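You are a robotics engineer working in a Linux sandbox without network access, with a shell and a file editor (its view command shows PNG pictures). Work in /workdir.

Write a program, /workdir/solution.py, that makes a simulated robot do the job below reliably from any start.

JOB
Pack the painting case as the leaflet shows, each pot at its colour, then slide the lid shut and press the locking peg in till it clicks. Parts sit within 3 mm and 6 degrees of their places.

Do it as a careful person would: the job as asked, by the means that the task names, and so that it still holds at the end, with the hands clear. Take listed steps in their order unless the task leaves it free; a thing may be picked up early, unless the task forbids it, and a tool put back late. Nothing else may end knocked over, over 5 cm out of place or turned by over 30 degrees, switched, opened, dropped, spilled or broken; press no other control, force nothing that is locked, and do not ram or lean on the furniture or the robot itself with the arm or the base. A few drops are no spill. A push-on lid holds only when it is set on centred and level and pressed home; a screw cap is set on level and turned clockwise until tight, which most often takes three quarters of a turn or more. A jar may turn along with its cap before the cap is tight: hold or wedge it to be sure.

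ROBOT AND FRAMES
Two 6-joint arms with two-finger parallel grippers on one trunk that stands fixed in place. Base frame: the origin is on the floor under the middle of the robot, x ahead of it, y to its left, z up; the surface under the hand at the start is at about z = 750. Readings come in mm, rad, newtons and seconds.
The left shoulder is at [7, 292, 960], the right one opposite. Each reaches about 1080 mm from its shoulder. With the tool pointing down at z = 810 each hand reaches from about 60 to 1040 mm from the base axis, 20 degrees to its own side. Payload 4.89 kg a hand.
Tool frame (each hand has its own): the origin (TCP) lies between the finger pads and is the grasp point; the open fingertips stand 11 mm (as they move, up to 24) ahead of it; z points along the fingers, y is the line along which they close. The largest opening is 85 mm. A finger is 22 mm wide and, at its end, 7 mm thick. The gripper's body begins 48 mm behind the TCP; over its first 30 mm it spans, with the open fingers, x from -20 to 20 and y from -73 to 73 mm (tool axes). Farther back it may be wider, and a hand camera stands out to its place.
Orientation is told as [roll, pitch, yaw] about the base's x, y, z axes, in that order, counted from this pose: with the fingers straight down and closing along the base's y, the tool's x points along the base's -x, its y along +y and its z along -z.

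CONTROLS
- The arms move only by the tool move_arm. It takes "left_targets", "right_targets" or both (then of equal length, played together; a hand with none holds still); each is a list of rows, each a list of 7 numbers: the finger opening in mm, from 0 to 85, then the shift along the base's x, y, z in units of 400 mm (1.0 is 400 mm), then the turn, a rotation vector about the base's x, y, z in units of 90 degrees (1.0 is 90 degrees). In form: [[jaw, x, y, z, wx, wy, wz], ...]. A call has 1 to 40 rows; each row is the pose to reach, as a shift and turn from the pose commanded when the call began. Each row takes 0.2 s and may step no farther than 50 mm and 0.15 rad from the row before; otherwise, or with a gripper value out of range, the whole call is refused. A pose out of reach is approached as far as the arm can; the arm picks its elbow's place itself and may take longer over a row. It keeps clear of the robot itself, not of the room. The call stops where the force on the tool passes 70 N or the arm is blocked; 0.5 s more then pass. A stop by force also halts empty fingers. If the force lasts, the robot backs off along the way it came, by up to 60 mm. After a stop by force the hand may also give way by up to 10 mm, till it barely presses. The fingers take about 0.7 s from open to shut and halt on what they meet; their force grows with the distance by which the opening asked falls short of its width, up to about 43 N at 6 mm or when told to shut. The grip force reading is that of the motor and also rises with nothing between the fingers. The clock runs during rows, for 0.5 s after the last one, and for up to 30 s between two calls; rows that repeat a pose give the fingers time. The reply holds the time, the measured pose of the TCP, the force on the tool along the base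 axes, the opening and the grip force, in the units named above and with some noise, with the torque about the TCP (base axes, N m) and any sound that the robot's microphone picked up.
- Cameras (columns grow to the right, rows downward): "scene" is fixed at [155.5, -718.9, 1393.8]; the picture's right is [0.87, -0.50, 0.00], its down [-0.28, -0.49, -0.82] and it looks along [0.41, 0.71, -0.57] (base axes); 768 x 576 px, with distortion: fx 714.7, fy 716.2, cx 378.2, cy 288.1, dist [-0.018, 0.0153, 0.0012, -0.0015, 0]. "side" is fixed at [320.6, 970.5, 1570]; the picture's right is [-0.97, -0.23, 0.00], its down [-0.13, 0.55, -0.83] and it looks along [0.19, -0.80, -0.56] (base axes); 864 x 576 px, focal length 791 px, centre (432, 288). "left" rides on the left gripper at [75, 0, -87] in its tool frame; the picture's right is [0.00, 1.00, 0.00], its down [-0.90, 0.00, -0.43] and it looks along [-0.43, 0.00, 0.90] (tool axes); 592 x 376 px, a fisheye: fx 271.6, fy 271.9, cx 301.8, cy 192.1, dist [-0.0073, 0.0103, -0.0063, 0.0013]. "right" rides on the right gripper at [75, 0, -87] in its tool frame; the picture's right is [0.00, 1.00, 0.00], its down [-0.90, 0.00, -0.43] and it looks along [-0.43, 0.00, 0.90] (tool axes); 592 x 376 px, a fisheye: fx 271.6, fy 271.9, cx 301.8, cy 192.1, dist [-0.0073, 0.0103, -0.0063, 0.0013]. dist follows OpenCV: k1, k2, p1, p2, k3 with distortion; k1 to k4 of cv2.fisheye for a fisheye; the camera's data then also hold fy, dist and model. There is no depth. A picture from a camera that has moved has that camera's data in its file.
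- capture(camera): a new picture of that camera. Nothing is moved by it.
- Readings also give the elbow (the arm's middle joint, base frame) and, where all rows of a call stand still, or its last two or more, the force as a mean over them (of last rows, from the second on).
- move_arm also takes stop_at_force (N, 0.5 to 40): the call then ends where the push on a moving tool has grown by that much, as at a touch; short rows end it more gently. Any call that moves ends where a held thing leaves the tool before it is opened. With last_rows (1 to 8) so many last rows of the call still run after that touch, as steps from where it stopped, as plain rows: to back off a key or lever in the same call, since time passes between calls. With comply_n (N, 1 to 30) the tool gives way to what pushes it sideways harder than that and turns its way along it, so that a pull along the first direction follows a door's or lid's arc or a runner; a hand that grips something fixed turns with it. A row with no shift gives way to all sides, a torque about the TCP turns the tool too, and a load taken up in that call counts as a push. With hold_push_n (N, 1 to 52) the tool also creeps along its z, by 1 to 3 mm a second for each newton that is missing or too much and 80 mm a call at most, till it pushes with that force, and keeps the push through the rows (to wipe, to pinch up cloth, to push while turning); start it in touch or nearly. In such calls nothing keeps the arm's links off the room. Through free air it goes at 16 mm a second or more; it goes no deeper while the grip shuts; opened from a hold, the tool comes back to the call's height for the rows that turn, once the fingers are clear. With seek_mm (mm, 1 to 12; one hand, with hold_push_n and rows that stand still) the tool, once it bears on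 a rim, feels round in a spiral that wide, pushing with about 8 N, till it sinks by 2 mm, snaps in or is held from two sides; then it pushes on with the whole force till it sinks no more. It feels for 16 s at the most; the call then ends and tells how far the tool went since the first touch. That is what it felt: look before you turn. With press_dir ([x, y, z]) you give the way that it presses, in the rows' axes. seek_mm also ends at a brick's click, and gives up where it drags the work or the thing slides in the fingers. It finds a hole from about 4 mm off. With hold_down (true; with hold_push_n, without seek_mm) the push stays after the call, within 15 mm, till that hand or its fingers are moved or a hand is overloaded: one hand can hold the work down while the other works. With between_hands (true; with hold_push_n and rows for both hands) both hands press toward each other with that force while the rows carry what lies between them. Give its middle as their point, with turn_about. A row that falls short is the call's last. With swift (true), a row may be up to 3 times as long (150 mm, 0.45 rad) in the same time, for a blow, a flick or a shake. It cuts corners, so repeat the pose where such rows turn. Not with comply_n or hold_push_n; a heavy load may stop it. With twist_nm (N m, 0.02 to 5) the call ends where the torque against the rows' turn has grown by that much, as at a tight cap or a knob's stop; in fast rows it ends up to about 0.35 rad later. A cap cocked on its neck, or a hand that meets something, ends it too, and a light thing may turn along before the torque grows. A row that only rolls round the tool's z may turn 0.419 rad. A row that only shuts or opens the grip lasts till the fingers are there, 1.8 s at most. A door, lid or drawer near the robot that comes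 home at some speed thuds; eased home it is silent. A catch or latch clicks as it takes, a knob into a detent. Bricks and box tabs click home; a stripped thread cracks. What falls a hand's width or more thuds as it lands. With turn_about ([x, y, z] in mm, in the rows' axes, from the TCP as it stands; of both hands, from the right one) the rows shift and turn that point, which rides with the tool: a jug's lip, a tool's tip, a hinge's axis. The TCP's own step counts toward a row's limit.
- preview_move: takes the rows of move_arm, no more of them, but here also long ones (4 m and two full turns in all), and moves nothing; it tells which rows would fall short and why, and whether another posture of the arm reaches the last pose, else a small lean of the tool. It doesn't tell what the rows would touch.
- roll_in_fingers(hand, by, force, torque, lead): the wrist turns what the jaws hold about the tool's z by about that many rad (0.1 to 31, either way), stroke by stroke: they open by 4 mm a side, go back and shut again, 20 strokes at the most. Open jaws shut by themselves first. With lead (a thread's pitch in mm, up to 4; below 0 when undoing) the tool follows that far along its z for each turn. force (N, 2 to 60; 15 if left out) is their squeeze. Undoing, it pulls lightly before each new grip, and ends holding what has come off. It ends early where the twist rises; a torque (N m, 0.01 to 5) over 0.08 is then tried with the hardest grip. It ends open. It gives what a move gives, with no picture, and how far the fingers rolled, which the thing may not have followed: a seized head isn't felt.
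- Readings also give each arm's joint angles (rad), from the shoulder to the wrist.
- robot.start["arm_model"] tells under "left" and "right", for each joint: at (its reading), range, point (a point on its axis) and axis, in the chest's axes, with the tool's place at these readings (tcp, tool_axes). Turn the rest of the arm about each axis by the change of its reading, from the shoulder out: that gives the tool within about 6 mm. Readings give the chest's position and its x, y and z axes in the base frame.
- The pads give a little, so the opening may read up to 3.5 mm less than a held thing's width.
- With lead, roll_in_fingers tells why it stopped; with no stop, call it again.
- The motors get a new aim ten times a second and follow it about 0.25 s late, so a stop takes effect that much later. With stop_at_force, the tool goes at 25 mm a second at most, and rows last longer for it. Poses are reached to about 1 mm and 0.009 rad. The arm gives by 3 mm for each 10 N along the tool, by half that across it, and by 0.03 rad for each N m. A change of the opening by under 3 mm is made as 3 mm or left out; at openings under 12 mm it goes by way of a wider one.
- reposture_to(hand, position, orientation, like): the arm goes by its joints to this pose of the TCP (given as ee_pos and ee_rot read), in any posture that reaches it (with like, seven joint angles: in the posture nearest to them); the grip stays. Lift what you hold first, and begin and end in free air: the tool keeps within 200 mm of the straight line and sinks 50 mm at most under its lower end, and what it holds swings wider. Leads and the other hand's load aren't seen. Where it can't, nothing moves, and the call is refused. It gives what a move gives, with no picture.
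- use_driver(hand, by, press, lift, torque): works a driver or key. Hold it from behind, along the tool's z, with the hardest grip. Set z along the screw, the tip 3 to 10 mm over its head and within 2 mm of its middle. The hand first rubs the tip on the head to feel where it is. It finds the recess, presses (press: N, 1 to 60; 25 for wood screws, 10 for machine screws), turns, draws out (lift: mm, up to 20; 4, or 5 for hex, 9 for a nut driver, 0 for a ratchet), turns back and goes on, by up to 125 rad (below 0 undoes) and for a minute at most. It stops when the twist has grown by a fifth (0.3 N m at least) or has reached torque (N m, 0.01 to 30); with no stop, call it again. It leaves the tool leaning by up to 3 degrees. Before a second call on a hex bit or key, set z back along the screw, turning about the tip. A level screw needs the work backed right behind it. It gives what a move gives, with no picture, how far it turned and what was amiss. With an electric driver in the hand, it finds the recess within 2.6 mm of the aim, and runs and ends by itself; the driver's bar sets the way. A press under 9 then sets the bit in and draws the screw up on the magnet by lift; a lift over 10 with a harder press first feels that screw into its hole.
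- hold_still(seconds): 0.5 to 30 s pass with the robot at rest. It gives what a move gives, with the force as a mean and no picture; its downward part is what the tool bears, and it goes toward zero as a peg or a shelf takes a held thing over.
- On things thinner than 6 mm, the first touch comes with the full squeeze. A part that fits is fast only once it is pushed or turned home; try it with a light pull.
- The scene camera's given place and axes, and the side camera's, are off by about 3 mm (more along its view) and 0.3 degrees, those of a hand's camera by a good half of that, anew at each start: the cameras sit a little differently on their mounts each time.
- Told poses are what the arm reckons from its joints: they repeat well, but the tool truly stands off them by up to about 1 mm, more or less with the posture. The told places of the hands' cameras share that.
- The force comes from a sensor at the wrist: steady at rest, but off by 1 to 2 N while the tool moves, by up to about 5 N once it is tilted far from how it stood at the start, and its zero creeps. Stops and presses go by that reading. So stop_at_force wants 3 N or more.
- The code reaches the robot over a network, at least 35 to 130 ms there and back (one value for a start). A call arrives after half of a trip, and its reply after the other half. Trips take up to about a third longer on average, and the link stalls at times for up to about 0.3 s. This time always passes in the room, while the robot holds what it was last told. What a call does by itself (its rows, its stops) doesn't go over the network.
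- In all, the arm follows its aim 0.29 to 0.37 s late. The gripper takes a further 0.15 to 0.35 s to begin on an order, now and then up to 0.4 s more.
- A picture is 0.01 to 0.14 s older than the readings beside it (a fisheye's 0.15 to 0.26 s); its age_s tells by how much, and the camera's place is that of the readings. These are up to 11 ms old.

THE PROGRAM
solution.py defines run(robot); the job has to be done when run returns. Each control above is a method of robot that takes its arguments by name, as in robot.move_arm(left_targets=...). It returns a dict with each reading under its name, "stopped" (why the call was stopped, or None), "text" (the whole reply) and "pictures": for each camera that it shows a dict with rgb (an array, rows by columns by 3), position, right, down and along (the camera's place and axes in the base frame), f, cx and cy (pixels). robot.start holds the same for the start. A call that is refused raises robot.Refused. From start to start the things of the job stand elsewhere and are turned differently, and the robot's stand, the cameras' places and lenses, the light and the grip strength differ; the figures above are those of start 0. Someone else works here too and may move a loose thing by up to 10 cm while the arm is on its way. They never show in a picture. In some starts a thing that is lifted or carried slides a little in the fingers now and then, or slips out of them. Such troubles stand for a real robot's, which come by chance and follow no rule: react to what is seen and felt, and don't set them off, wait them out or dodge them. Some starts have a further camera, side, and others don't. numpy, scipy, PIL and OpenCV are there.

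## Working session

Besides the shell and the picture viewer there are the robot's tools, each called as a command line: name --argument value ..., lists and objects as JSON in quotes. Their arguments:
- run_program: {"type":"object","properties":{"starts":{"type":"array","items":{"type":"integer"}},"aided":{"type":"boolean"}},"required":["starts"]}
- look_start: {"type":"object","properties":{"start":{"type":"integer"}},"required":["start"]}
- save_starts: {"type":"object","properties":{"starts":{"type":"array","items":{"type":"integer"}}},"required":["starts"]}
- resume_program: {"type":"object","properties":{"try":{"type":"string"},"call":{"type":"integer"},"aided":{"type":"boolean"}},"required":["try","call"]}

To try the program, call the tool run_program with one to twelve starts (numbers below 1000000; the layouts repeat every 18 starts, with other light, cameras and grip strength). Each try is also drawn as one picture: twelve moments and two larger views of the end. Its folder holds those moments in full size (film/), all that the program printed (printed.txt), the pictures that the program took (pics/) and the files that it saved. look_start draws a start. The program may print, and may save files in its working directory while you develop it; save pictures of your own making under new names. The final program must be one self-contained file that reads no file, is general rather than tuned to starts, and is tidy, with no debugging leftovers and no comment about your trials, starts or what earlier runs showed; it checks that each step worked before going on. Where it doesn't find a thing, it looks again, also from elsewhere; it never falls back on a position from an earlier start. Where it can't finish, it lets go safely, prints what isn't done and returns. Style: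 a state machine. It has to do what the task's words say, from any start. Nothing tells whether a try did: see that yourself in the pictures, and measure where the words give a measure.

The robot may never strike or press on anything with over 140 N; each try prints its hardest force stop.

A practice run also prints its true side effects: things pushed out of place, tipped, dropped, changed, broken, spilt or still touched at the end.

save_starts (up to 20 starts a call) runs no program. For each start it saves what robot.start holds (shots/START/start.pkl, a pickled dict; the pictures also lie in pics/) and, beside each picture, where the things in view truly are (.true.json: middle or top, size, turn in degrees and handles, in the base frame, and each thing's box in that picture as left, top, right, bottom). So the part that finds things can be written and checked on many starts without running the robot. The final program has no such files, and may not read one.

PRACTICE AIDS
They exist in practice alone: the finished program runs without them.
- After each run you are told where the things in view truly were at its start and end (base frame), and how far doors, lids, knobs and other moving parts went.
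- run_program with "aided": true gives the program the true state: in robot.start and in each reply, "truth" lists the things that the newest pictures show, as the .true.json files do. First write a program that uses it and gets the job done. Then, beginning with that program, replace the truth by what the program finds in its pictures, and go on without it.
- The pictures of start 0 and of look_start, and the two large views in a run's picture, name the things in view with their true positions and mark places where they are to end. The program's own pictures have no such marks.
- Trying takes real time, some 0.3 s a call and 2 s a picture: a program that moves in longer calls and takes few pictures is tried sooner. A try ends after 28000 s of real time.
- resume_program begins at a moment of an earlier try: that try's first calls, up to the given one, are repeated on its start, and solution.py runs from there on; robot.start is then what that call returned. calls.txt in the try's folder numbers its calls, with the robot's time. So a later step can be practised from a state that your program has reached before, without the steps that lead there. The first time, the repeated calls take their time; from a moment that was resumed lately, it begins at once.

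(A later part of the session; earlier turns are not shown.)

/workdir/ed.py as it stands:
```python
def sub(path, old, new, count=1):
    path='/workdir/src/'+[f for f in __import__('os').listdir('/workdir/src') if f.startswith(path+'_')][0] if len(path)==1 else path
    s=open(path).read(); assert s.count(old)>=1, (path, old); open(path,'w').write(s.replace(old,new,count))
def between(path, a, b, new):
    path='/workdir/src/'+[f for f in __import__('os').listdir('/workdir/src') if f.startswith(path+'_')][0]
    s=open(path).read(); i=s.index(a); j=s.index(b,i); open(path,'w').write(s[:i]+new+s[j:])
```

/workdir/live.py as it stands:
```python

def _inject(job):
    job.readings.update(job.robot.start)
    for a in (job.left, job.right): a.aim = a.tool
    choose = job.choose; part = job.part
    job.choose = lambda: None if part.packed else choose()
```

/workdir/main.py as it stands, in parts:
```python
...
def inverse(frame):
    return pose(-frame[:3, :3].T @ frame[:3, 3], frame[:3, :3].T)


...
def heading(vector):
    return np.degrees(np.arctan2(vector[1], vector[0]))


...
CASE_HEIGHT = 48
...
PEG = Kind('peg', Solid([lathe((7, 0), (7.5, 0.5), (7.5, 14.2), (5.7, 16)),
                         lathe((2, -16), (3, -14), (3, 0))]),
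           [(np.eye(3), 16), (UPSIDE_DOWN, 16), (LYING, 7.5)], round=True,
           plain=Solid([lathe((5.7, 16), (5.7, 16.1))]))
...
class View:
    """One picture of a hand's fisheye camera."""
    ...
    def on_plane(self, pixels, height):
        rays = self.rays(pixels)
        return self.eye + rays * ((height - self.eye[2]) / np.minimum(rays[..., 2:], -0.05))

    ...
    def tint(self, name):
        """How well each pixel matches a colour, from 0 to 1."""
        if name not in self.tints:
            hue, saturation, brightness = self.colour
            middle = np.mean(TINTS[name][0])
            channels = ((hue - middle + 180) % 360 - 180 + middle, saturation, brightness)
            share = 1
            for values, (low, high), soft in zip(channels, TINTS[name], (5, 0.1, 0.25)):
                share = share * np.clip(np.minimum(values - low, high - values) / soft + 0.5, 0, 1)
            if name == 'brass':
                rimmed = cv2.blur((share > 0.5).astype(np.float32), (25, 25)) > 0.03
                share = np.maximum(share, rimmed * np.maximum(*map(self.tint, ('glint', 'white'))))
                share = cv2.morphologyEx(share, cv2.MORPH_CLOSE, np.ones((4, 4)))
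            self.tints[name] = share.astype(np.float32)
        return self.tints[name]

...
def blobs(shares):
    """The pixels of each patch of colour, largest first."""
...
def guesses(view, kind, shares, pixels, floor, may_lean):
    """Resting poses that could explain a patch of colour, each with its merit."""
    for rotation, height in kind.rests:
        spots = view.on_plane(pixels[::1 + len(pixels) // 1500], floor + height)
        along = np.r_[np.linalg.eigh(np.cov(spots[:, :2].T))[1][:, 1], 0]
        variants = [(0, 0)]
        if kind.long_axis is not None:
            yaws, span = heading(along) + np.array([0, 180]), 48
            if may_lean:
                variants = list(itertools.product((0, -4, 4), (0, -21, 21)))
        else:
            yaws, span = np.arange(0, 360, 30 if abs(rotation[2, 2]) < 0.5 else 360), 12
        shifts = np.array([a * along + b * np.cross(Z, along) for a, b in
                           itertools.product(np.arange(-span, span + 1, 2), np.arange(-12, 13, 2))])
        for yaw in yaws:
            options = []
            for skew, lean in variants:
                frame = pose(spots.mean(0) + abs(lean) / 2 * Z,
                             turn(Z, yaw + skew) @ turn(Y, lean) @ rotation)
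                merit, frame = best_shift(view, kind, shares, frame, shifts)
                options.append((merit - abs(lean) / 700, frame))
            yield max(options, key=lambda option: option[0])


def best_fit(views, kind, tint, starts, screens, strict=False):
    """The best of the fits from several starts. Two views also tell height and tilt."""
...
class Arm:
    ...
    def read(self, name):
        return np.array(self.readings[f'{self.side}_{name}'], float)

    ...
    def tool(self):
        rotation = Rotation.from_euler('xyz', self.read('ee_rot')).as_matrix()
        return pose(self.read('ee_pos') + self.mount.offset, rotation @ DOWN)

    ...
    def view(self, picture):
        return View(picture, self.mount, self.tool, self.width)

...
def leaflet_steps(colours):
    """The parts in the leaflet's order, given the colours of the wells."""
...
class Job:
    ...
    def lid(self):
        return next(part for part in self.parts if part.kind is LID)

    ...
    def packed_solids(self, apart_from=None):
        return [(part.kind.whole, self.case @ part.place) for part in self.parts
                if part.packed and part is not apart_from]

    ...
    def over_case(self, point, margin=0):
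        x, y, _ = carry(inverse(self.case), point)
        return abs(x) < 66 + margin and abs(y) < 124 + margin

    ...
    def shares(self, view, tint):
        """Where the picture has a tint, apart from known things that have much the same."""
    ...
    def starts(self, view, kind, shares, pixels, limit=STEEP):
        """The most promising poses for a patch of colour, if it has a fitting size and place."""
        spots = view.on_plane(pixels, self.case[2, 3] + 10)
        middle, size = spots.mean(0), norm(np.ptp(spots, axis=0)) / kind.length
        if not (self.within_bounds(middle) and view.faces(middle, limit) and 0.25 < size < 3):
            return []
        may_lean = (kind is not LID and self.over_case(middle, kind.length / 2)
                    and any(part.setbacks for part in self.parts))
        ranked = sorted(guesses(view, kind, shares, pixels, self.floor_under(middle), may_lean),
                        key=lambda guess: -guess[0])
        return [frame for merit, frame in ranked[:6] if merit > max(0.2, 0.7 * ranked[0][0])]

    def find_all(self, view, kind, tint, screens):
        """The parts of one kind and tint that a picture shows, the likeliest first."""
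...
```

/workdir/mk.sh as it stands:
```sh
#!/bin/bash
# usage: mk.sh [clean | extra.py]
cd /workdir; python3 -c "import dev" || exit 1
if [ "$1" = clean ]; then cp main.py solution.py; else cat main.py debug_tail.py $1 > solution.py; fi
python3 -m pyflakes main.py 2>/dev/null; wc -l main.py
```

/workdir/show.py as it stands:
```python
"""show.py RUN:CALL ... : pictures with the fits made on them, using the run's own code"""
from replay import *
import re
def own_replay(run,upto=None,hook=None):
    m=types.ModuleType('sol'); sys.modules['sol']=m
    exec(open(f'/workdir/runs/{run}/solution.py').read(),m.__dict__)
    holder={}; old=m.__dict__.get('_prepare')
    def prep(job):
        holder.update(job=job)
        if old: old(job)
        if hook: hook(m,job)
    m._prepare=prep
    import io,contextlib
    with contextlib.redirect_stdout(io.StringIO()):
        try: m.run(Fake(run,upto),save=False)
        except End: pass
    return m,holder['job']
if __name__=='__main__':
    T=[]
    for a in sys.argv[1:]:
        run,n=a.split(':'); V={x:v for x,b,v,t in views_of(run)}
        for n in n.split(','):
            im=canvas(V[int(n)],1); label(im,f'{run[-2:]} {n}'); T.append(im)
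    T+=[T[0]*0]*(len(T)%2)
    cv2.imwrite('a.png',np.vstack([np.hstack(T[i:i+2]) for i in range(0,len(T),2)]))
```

View /workdir/a.png

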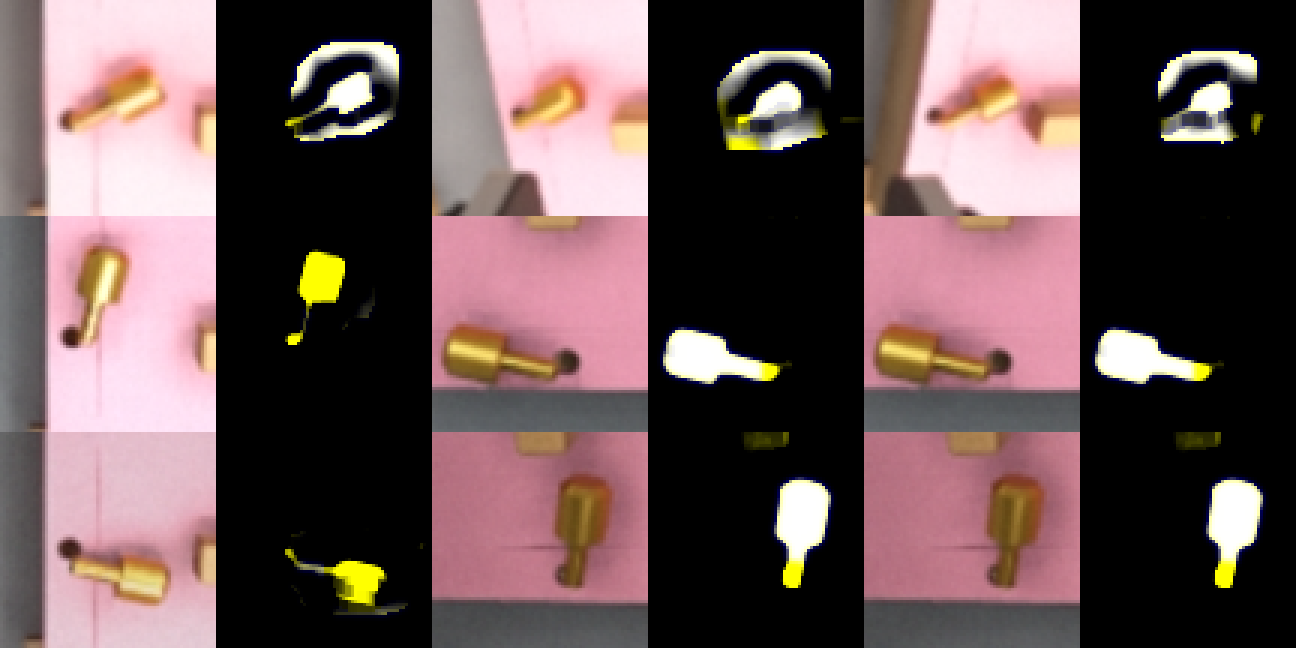

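```bash
cd /workdir && cat > e.py <<'EOF'
from ed import *
sub('c', """                rimmed = cv2.blur((share > 0.5).astype(np.float32), (25, 25)) > 0.03
""", """                rimmed = cv2.blur((share > 0.5).astype(np.float32), (25, 25)) > 0.03
                rimmed &= cv2.blur(self.rgb[..., 2] - self.rgb[..., 1], (3, 3)) < 4  # not pale pink
""")
sub('f', """            yaws, span = np.arange(0, 360, 30 if abs(rotation[2, 2]) < 0.5 else 360), 12
""", """            step, span = 30 if abs(rotation[2, 2]) < 0.5 else 360, 12
            yaws = heading(along) + np.arange(0, 360, step)
""")
sub('i', """        spots = view.on_plane(pixels, self.case[2, 3] + 10)
        middle, size""", """        spots = view.on_plane(pixels, self.case[2, 3] + CASE_HEIGHT)
        if not (self.lid.packed and self.over_case(spots.mean(0))):
            spots = view.on_plane(pixels, self.case[2, 3] + 10)
        middle, size""")
EOF
python3 e.py; ./mk.sh; cat > t39.py <<'EOF'
"""new code's scan on the peg pictures of old runs"""
from show import *
import main as N, copy
def convert(job):
    j=N.Job.__new__(N.Job); j.__dict__.update(job.__dict__); j.parts=N.leaflet_steps([p.tint for p in job.parts[2:6]])
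    for a,b in zip(j.parts,job.parts): a.packed,a.setbacks=b.packed,b.setbacks
    for k in list(j.__dict__):
        if callable(j.__dict__[k]): del j.__dict__[k]
    j.part=j.parts[-1]; j.sightings={t:[] for t in N.TINTS}; return j
def nview(v):
    w=N.View.__new__(N.View); w.__dict__.update(v.__dict__); w.tints={}; w.hand=v.hand; return w
for spec in sys.argv[1:]:
    run,calls=spec.split(':'); calls=[int(c) for c in calls.split(',')]; V={}
    def hook(m,job):
        sh=job.shares
        def w(view,tint):
            n=len(job.robot.calls)
            if tint=='brass' and n in calls and view.tool[:3,3].tolist()==job.arm.tool[:3,3].tolist(): V.setdefault(n,(view,convert(job)))
            return sh(view,tint)
        job.shares=w
    own_replay(run,max(calls)+1,hook)
    for n,(v,j) in V.items():
        v=nview(v); scr=[(N.CASE,j.case),*j.packed_solids()]; s=j.shares(v,'brass'); out=[]
        for px in list(N.blobs(s))[:4]:
            st=j.starts(v,N.PEG,s,px)
            if st:
                f,q=N.best_fit([v],N.PEG,'brass',st[:4],scr,strict=True); f=N.inverse(j.case)@f
                out.append(f'{len(st)} q{q:.2f} {f[:3,3].round(0)} z{f[:3,2].round(1)}')
        print(run,n,out)
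EOF
python3 t39.py 060_start129:3,5,7,9 058_start128:3,5,7,19 059_start127:3,5,7 057_start126:274,276 057_start125:266,268,270,272
```

```text
1925 main.py
060_start129 3 ['2 q0.52 [-14. -97.  62.] z[-0. -0. -1.]']
060_start129 5 ['3 q0.34 [-18. -90.  56.] z[-0. -0.  1.]']
060_start129 7 ['6 q0.46 [ -3. -98.  49.] z[-0.4  0.9  0. ]']
060_start129 9 ['3 q0.79 [ -7. -99.  48.] z[-0.5  0.9 -0. ]']
058_start128 3 ['2 q0.59 [ -26. -106.   60.] z[ 0. -0.  1.]']
058_start128 5 ['3 q0.82 [ -17. -113.   48.] z[-1.   0.2 -0. ]']
058_start128 7 ['6 q0.65 [ -17. -113.   48.] z[-1.   0.1  0. ]']
058_start128 19 ['2 q0.71 [ -23. -115.   53.] z[-0. -0. -1.]']
059_start127 3 ['2 q0.57 [ -0. -94.  61.] z[0. 0. 1.]']
059_start127 5 ['2 q0.54 [ 11. -88.  58.] z[ 0.1 -0.   1. ]']
059_start127 7 ['3 q0.78 [   6. -100.   50.] z[ 0.2  1.  -0. ]']
057_start126 274 ['3 q0.87 [  3. -99.  45.] z[ 0.  1. -0.]']
057_start126 276 ['3 q0.82 [   1. -100.   48.] z[ 0.  1. -0.]']
057_start125 266 []
057_start125 268 ['4 q0.45 [ -7. -78.  53.] z[-0.  0.  1.]']
057_start125 270 ['6 q0.54 [ -9. -89.  59.] z[-0.  0.  1.]']
057_start125 272 ['6 q0.60 [  2. -75.  47.] z[ 0.2  1.  -0. ]']
```

```bash
cd /workdir && cat > e.py <<'EOF'
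from ed import *
sub('i', """        return [frame for merit, frame in ranked[:6] if merit > max(0.2, 0.7 * ranked[0][0])]
""", """        least = 0.2 if kind is PEG else max(0.2, 0.7 * ranked[0][0])    # its pin shows faintly
        return [frame for merit, frame in ranked[:6] if merit > least]
""")
EOF
python3 e.py; ./mk.sh; python3 t39.py 060_start129:3,5,7,9 058_start128:3,5,7,19 059_start127:3,5,7 057_start125:266,268,270,272; ls t1*.py t2*.py >/dev/null; head -5 t36.py t35.py t34.py; ls sets surveys | head -20
```

```text
1926 main.py
060_start129 3 ['6 q0.52 [-14. -97.  62.] z[-0. -0. -1.]']
060_start129 5 ['6 q0.34 [-18. -90.  56.] z[-0. -0.  1.]']
060_start129 7 ['6 q0.46 [ -3. -98.  49.] z[-0.4  0.9  0. ]']
060_start129 9 ['6 q0.79 [ -7. -99.  48.] z[-0.5  0.9 -0. ]']
058_start128 3 ['6 q0.59 [ -26. -106.   60.] z[ 0. -0.  1.]']
058_start128 5 ['6 q0.82 [ -17. -113.   48.] z[-1.   0.2 -0. ]']
058_start128 7 ['6 q0.65 [ -17. -113.   48.] z[-1.   0.1  0. ]']
058_start128 19 ['6 q0.78 [ -18. -116.   47.] z[-1.   0.2 -0. ]']
059_start127 3 ['6 q0.57 [ -0. -94.  61.] z[0. 0. 1.]']
059_start127 5 ['6 q0.87 [   5. -102.   47.] z[ 0.2  1.  -0. ]']
059_start127 7 ['6 q0.78 [   6. -100.   50.] z[ 0.2  1.  -0. ]']
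057_start125 266 []
057_start125 268 ['6 q0.45 [ -7. -78.  53.] z[-0.  0.  1.]']
057_start125 270 ['6 q0.54 [ -9. -89.  59.] z[-0.  0.  1.]']
057_start125 272 ['6 q0.60 [  2. -75.  47.] z[ 0.2  1.  -0. ]']
==> t36.py <==
import glob,re,numpy as np
num=lambda s:np.array(s.replace(',',' ').split(),float)
for f in sorted(glob.glob('runs/0[2-4]*/log.txt')):
    L=open(f).read().split('\n')
    for i,l in enumerate(L):

==> t35.py <==
import glob,re
for f in sorted(glob.glob('runs/0[2-4]*/log.txt')):
    L=open(f).read().split('\n')
    for i,l in enumerate(L):
        if l.startswith('> grasp') and i+4<len(L):

==> t34.py <==
from show import *
def hook(m,job):
    m._KEEP=False; f=job.measure
    def w(views):
        last=job.whereabouts; screens=job.surroundings(last)
sets:
024_start51.pkl
024_start52.pkl
024_start53.pkl
024_start54.pkl
024_start55.pkl
024_start56.pkl
024_start57.pkl
024_start58.pkl
029_start59.pkl
029_start60.pkl
029_start61.pkl
029_start62.pkl
029_start63.pkl
029_start64.pkl
029_start65.pkl
029_start66.pkl

surveys:
015_start35.pkl
```

```bash
cd /workdir && cat > t40.py <<'EOF'
exec(open('t39.py').read().split('for spec in')[0])
import glob
for run in sorted(r.split('/')[1] for a in sys.argv[1:] for r in glob.glob(f'runs/{a}*')):
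    V=[]
    def hook(m,job):
        sc=job.scan
        def w(view):
            j=convert(job); sc(view); V.append((view,j,list(job.sightings['brass']),dict(job.sightings)))
        job.scan=w
    m,job=own_replay(run,24,hook)
    for v,j,old,sg in V[:1]:
        j.sightings={k:list(x) for k,x in sg.items()}; v=nview(v); scr=[(N.CASE,j.case)]
        new=j.find_all(v,N.PEG,'brass',scr); d=lambda f:f'{(N.inverse(j.case)@f)[:3,3].round(0)} zz{f[2,2]:.1f}'
        print(run[3:],[d(f) for f in old],[d(f) for f in new])
EOF
python3 t40.py 048 054 057 03[78]; python3 mkresume.py "057_start128:recover:peg:0" "057_start129:recover:peg:0" >/dev/null; ./mk.sh "resume.py live.py"
```

```text
_start89 ['[-112. -221.   10.] zz1.0'] ['[-112. -221.    9.] zz1.0']
_start90 ['[-182. -189.   12.] zz1.0'] ['[-184. -185.    2.] zz-1.0']
_start91 ['[-201. -187.   11.] zz1.0'] ['[-201. -187.   11.] zz1.0']
_start107 ['[-111. -220.    6.] zz1.0'] ['[-111. -220.    7.] zz1.0']
_start92 ['[-109. -247.    8.] zz1.0'] ['[-109. -247.    8.] zz1.0']
_start93 ['[-130. -166.   12.] zz1.0'] ['[-130. -166.   12.] zz1.0']
_start111 ['[-128. -166.   10.] zz1.0'] ['[-128. -166.   10.] zz1.0']
_start112 ['[-223. -221.    6.] zz1.0'] ['[-223. -221.    6.] zz1.0']
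_start113 ['[-193. -192.   10.] zz1.0'] ['[-193. -193.   11.] zz1.0']
_start114 ['[-189. -213.    6.] zz1.0'] ['[-188. -213.    6.] zz1.0']
_start115 ['[-211. -245.   14.] zz-1.0'] ['[-211. -245.   14.] zz-1.0']
_start116 ['[-220. -207.    6.] zz1.0'] ['[-220. -207.    5.] zz1.0']
_start117 ['[-210. -200.   10.] zz1.0'] ['[-210. -200.   11.] zz1.0']
_start118 ['[-214. -196.   11.] zz1.0'] ['[-214. -196.   11.] zz1.0']
_start119 ['[-135. -233.   11.] zz1.0'] ['[-135. -233.   11.] zz1.0']
_start120 ['[-144. -200.   15.] zz1.0'] ['[-145. -200.   15.] zz1.0']
_start121 ['[-151. -170.    3.] zz-1.0'] ['[-151. -177.   12.] zz1.0']
_start122 ['[-196. -213.    6.] zz1.0'] ['[-197. -213.    6.] zz1.0']
_start123 ['[-213. -232.   13.] zz1.0'] ['[-216. -231.    9.] zz-1.0']
_start124 ['[-164. -164.   12.] zz1.0'] ['[-164. -164.   12.] zz1.0']
_start125 ['[-108. -220.    6.] zz-1.0'] ['[-110. -221.    9.] zz1.0']
_start126 ['[-179. -189.   11.] zz1.0'] ['[-179. -189.   11.] zz1.0']
_start127 ['[-202. -186.   11.] zz1.0'] ['[-201. -186.   12.] zz1.0']
_start128 ['[-108. -247.    9.] zz-1.0'] ['[-108. -247.    9.] zz-1.0']
_start129 ['[-129. -166.   11.] zz1.0'] ['[-129. -166.   10.] zz1.0']
1926 main.py
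```

resume_program --try "057_start129" --call 237

```text
start 129: the program ran to its end; ended at 526 s after 49 calls; force stops 0; side effects: none; picture: runs/061_start129/film.png
truly, at the start (base frame, mm): notched rib middle [730.0, 175.0, 772.0], turned -90.0 degrees; notched rib middle [730.0, 225.0, 772.0], turned -90.0 degrees; blank candle middle [547.0, 229.0, 778.0], turned 0.0 degrees; blank candle middle [599.0, 229.0, 778.0], turned 0.0 degrees; kit brush middle [785.0, -264.0, 777.0], turned 180.0 degrees; red paint pot middle [656.0, -291.0, 774.0], turned 165.0 degrees; green paint pot middle [698.0, -180.0, 774.0], turned 142.0 degrees; blue paint pot middle [715.0, -275.0, 774.0], turned -90.0 degrees; yellow paint pot middle [647.0, -246.0, 774.0], turned 98.0 degrees; sliding lid middle [570.0, -33.0, 777.0], turned -90.0 degrees; locking peg middle [586.0, -186.0, 775.0], turned 17.0 degrees; case kit board middle [670.0, -15.0, 764.0], turned -90.0 degrees; painting case middle [715.0, -19.0, 783.0], turned -90.0 degrees
truly, at the end (base frame, mm): sliding lid middle [715.0, -21.0, 808.0], turned -90.0 degrees; locking peg middle [715.0, -134.0, 802.0], turned 112.0 degrees; painting case middle [715.0, -17.0, 783.0], turned -90.0 degrees; case kit board middle [670.0, -14.0, 764.0], turned -90.0 degrees; case leaflet middle [975.0, -62.0, 883.0], turned -96.0 degrees; tea towel middle [922.0, 600.0, 753.0], its own corners [[1036.0, 767.0, 751.0], [1031.0, 765.0, 753.0], [1032.0, 758.0, 754.0], [1032.0, 754.0, 756.0]], 26% lying open
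11 peg: the fingers did not close on it
calls 49 cpu 8
```

```bash
cd /workdir && for s in 061; do echo == $s; cat runs/${s}_*/log.txt | grep -E "best brass|^!!|^> (grasp|drag|set_down|tamp|press)|capture" | sed 's/  */ /g; s/ capture.*//; s/best brass//; s/ x\[.*//' | tr '\n' ' ' | cut -c1-900; echo; done
```

```text
== 061
 #3   1 4 0.59 [ -6.03 -102.11 48.09] z[-0.47 0.89 -0.01]  #5   1 8 0.78 [ -6.27 -101.66 49.08] z[-0.58 0.82 -0.01]  #7   2 14 0.84 [ -6.97 -101.32 50.54] z[-0.48 0.88 0.01] > grasp peg  !! peg: the fingers did not close on it  #13   1 4 0.52 [ -4.41 -90.2 65.84] z[ 0.01 -0.02 -1. ]  #15   1 8 0.61 [ 4.81 -94.07 46.99] z[-0.44 0.9 0. ]  #17   2 14 0.86 [ 5.06 -95.02 49.71] z[-0.47 0.88 0. ] > grasp peg  > set_down peg   #24  #31   1 8 0.85 [ -57.99 -294.14 2.52] z[ 0.19 0.98 -0.03]  #33   2 14 0.81 [ -56.82 -290.46 6.6 ] z[ 0.19 0.98 -0.02] > grasp peg   #38 > press_peg peg  > tamp_peg peg   #49 
```

```bash
cd /workdir && ls && wc -l main.py src/*.py && cat mk.sh
```

```text
a.png
aided1.py
aided2.py
b.png
b51.png
b55.png
cat_starts.py
clean_041.py
collect.py
crop.py
debug_tail.py
dev.py
dg.sh
drop.py
drop2.py
drop3.py
drops.py
e.py
ed.py
fit0.py
fits.pkl
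geo.py
inhand.pkl
leaf0.png
leaf1.png
leaf2.png
leaf3.png
lg.sh
lib0.py
lid.sh
live.py
m0.png
m1.png
m1.py
main.py
mk.sh
mkpeg.py
mkresume.py
mkset.py
mksets.sh
mont.py
mounts.pkl
o1.txt
o2.txt
once.py
pics
pre_lid.py
putback.py
replay.py
resume.pkl
resume.py
rev.py
runs
seated.py
sets
shots
shove.py
show.py
solution.py
src
src_011
src_024
src_029
src_037
st.py
start0
surveys
t1.py
t10.py
t11.py
t12.py
t13.py
t14.py
t15.py
t16.py
t17.py
t18.py
t19.py
t2.py
t20.py
t21.py
t22.py
t23.py
t24.py
t25.py
t26.py
t27.py
t28.py
t29.py
t3.py
t30.py
t31.py
t32.py
t33.py
t34.py
t35.py
t36.py
t37.py
t38.py
t39.py
t4.py
t40.py
t5.py
t6.py
t7.py
t8.py
t9.py
tab.py
tab2.py
tj.py
v1.py
v2.py
v3.py
v4.py
  1926 main.py
   175 src/a_geometry.py
   105 src/b_kit.py
   178 src/c_view.py
   146 src/e_case.py
   165 src/f_parts.py
   116 src/g_arm.py
   254 src/h_grips.py
   787 src/i_job.py
  3852 total
#!/bin/bash
# usage: mk.sh [clean | extra.py]
cd /workdir; python3 -c "import dev" || exit 1
if [ "$1" = clean ]; then cp main.py solution.py; else cat main.py debug_tail.py $1 > solution.py; fi
python3 -m pyflakes main.py 2>/dev/null; wc -l main.py
```

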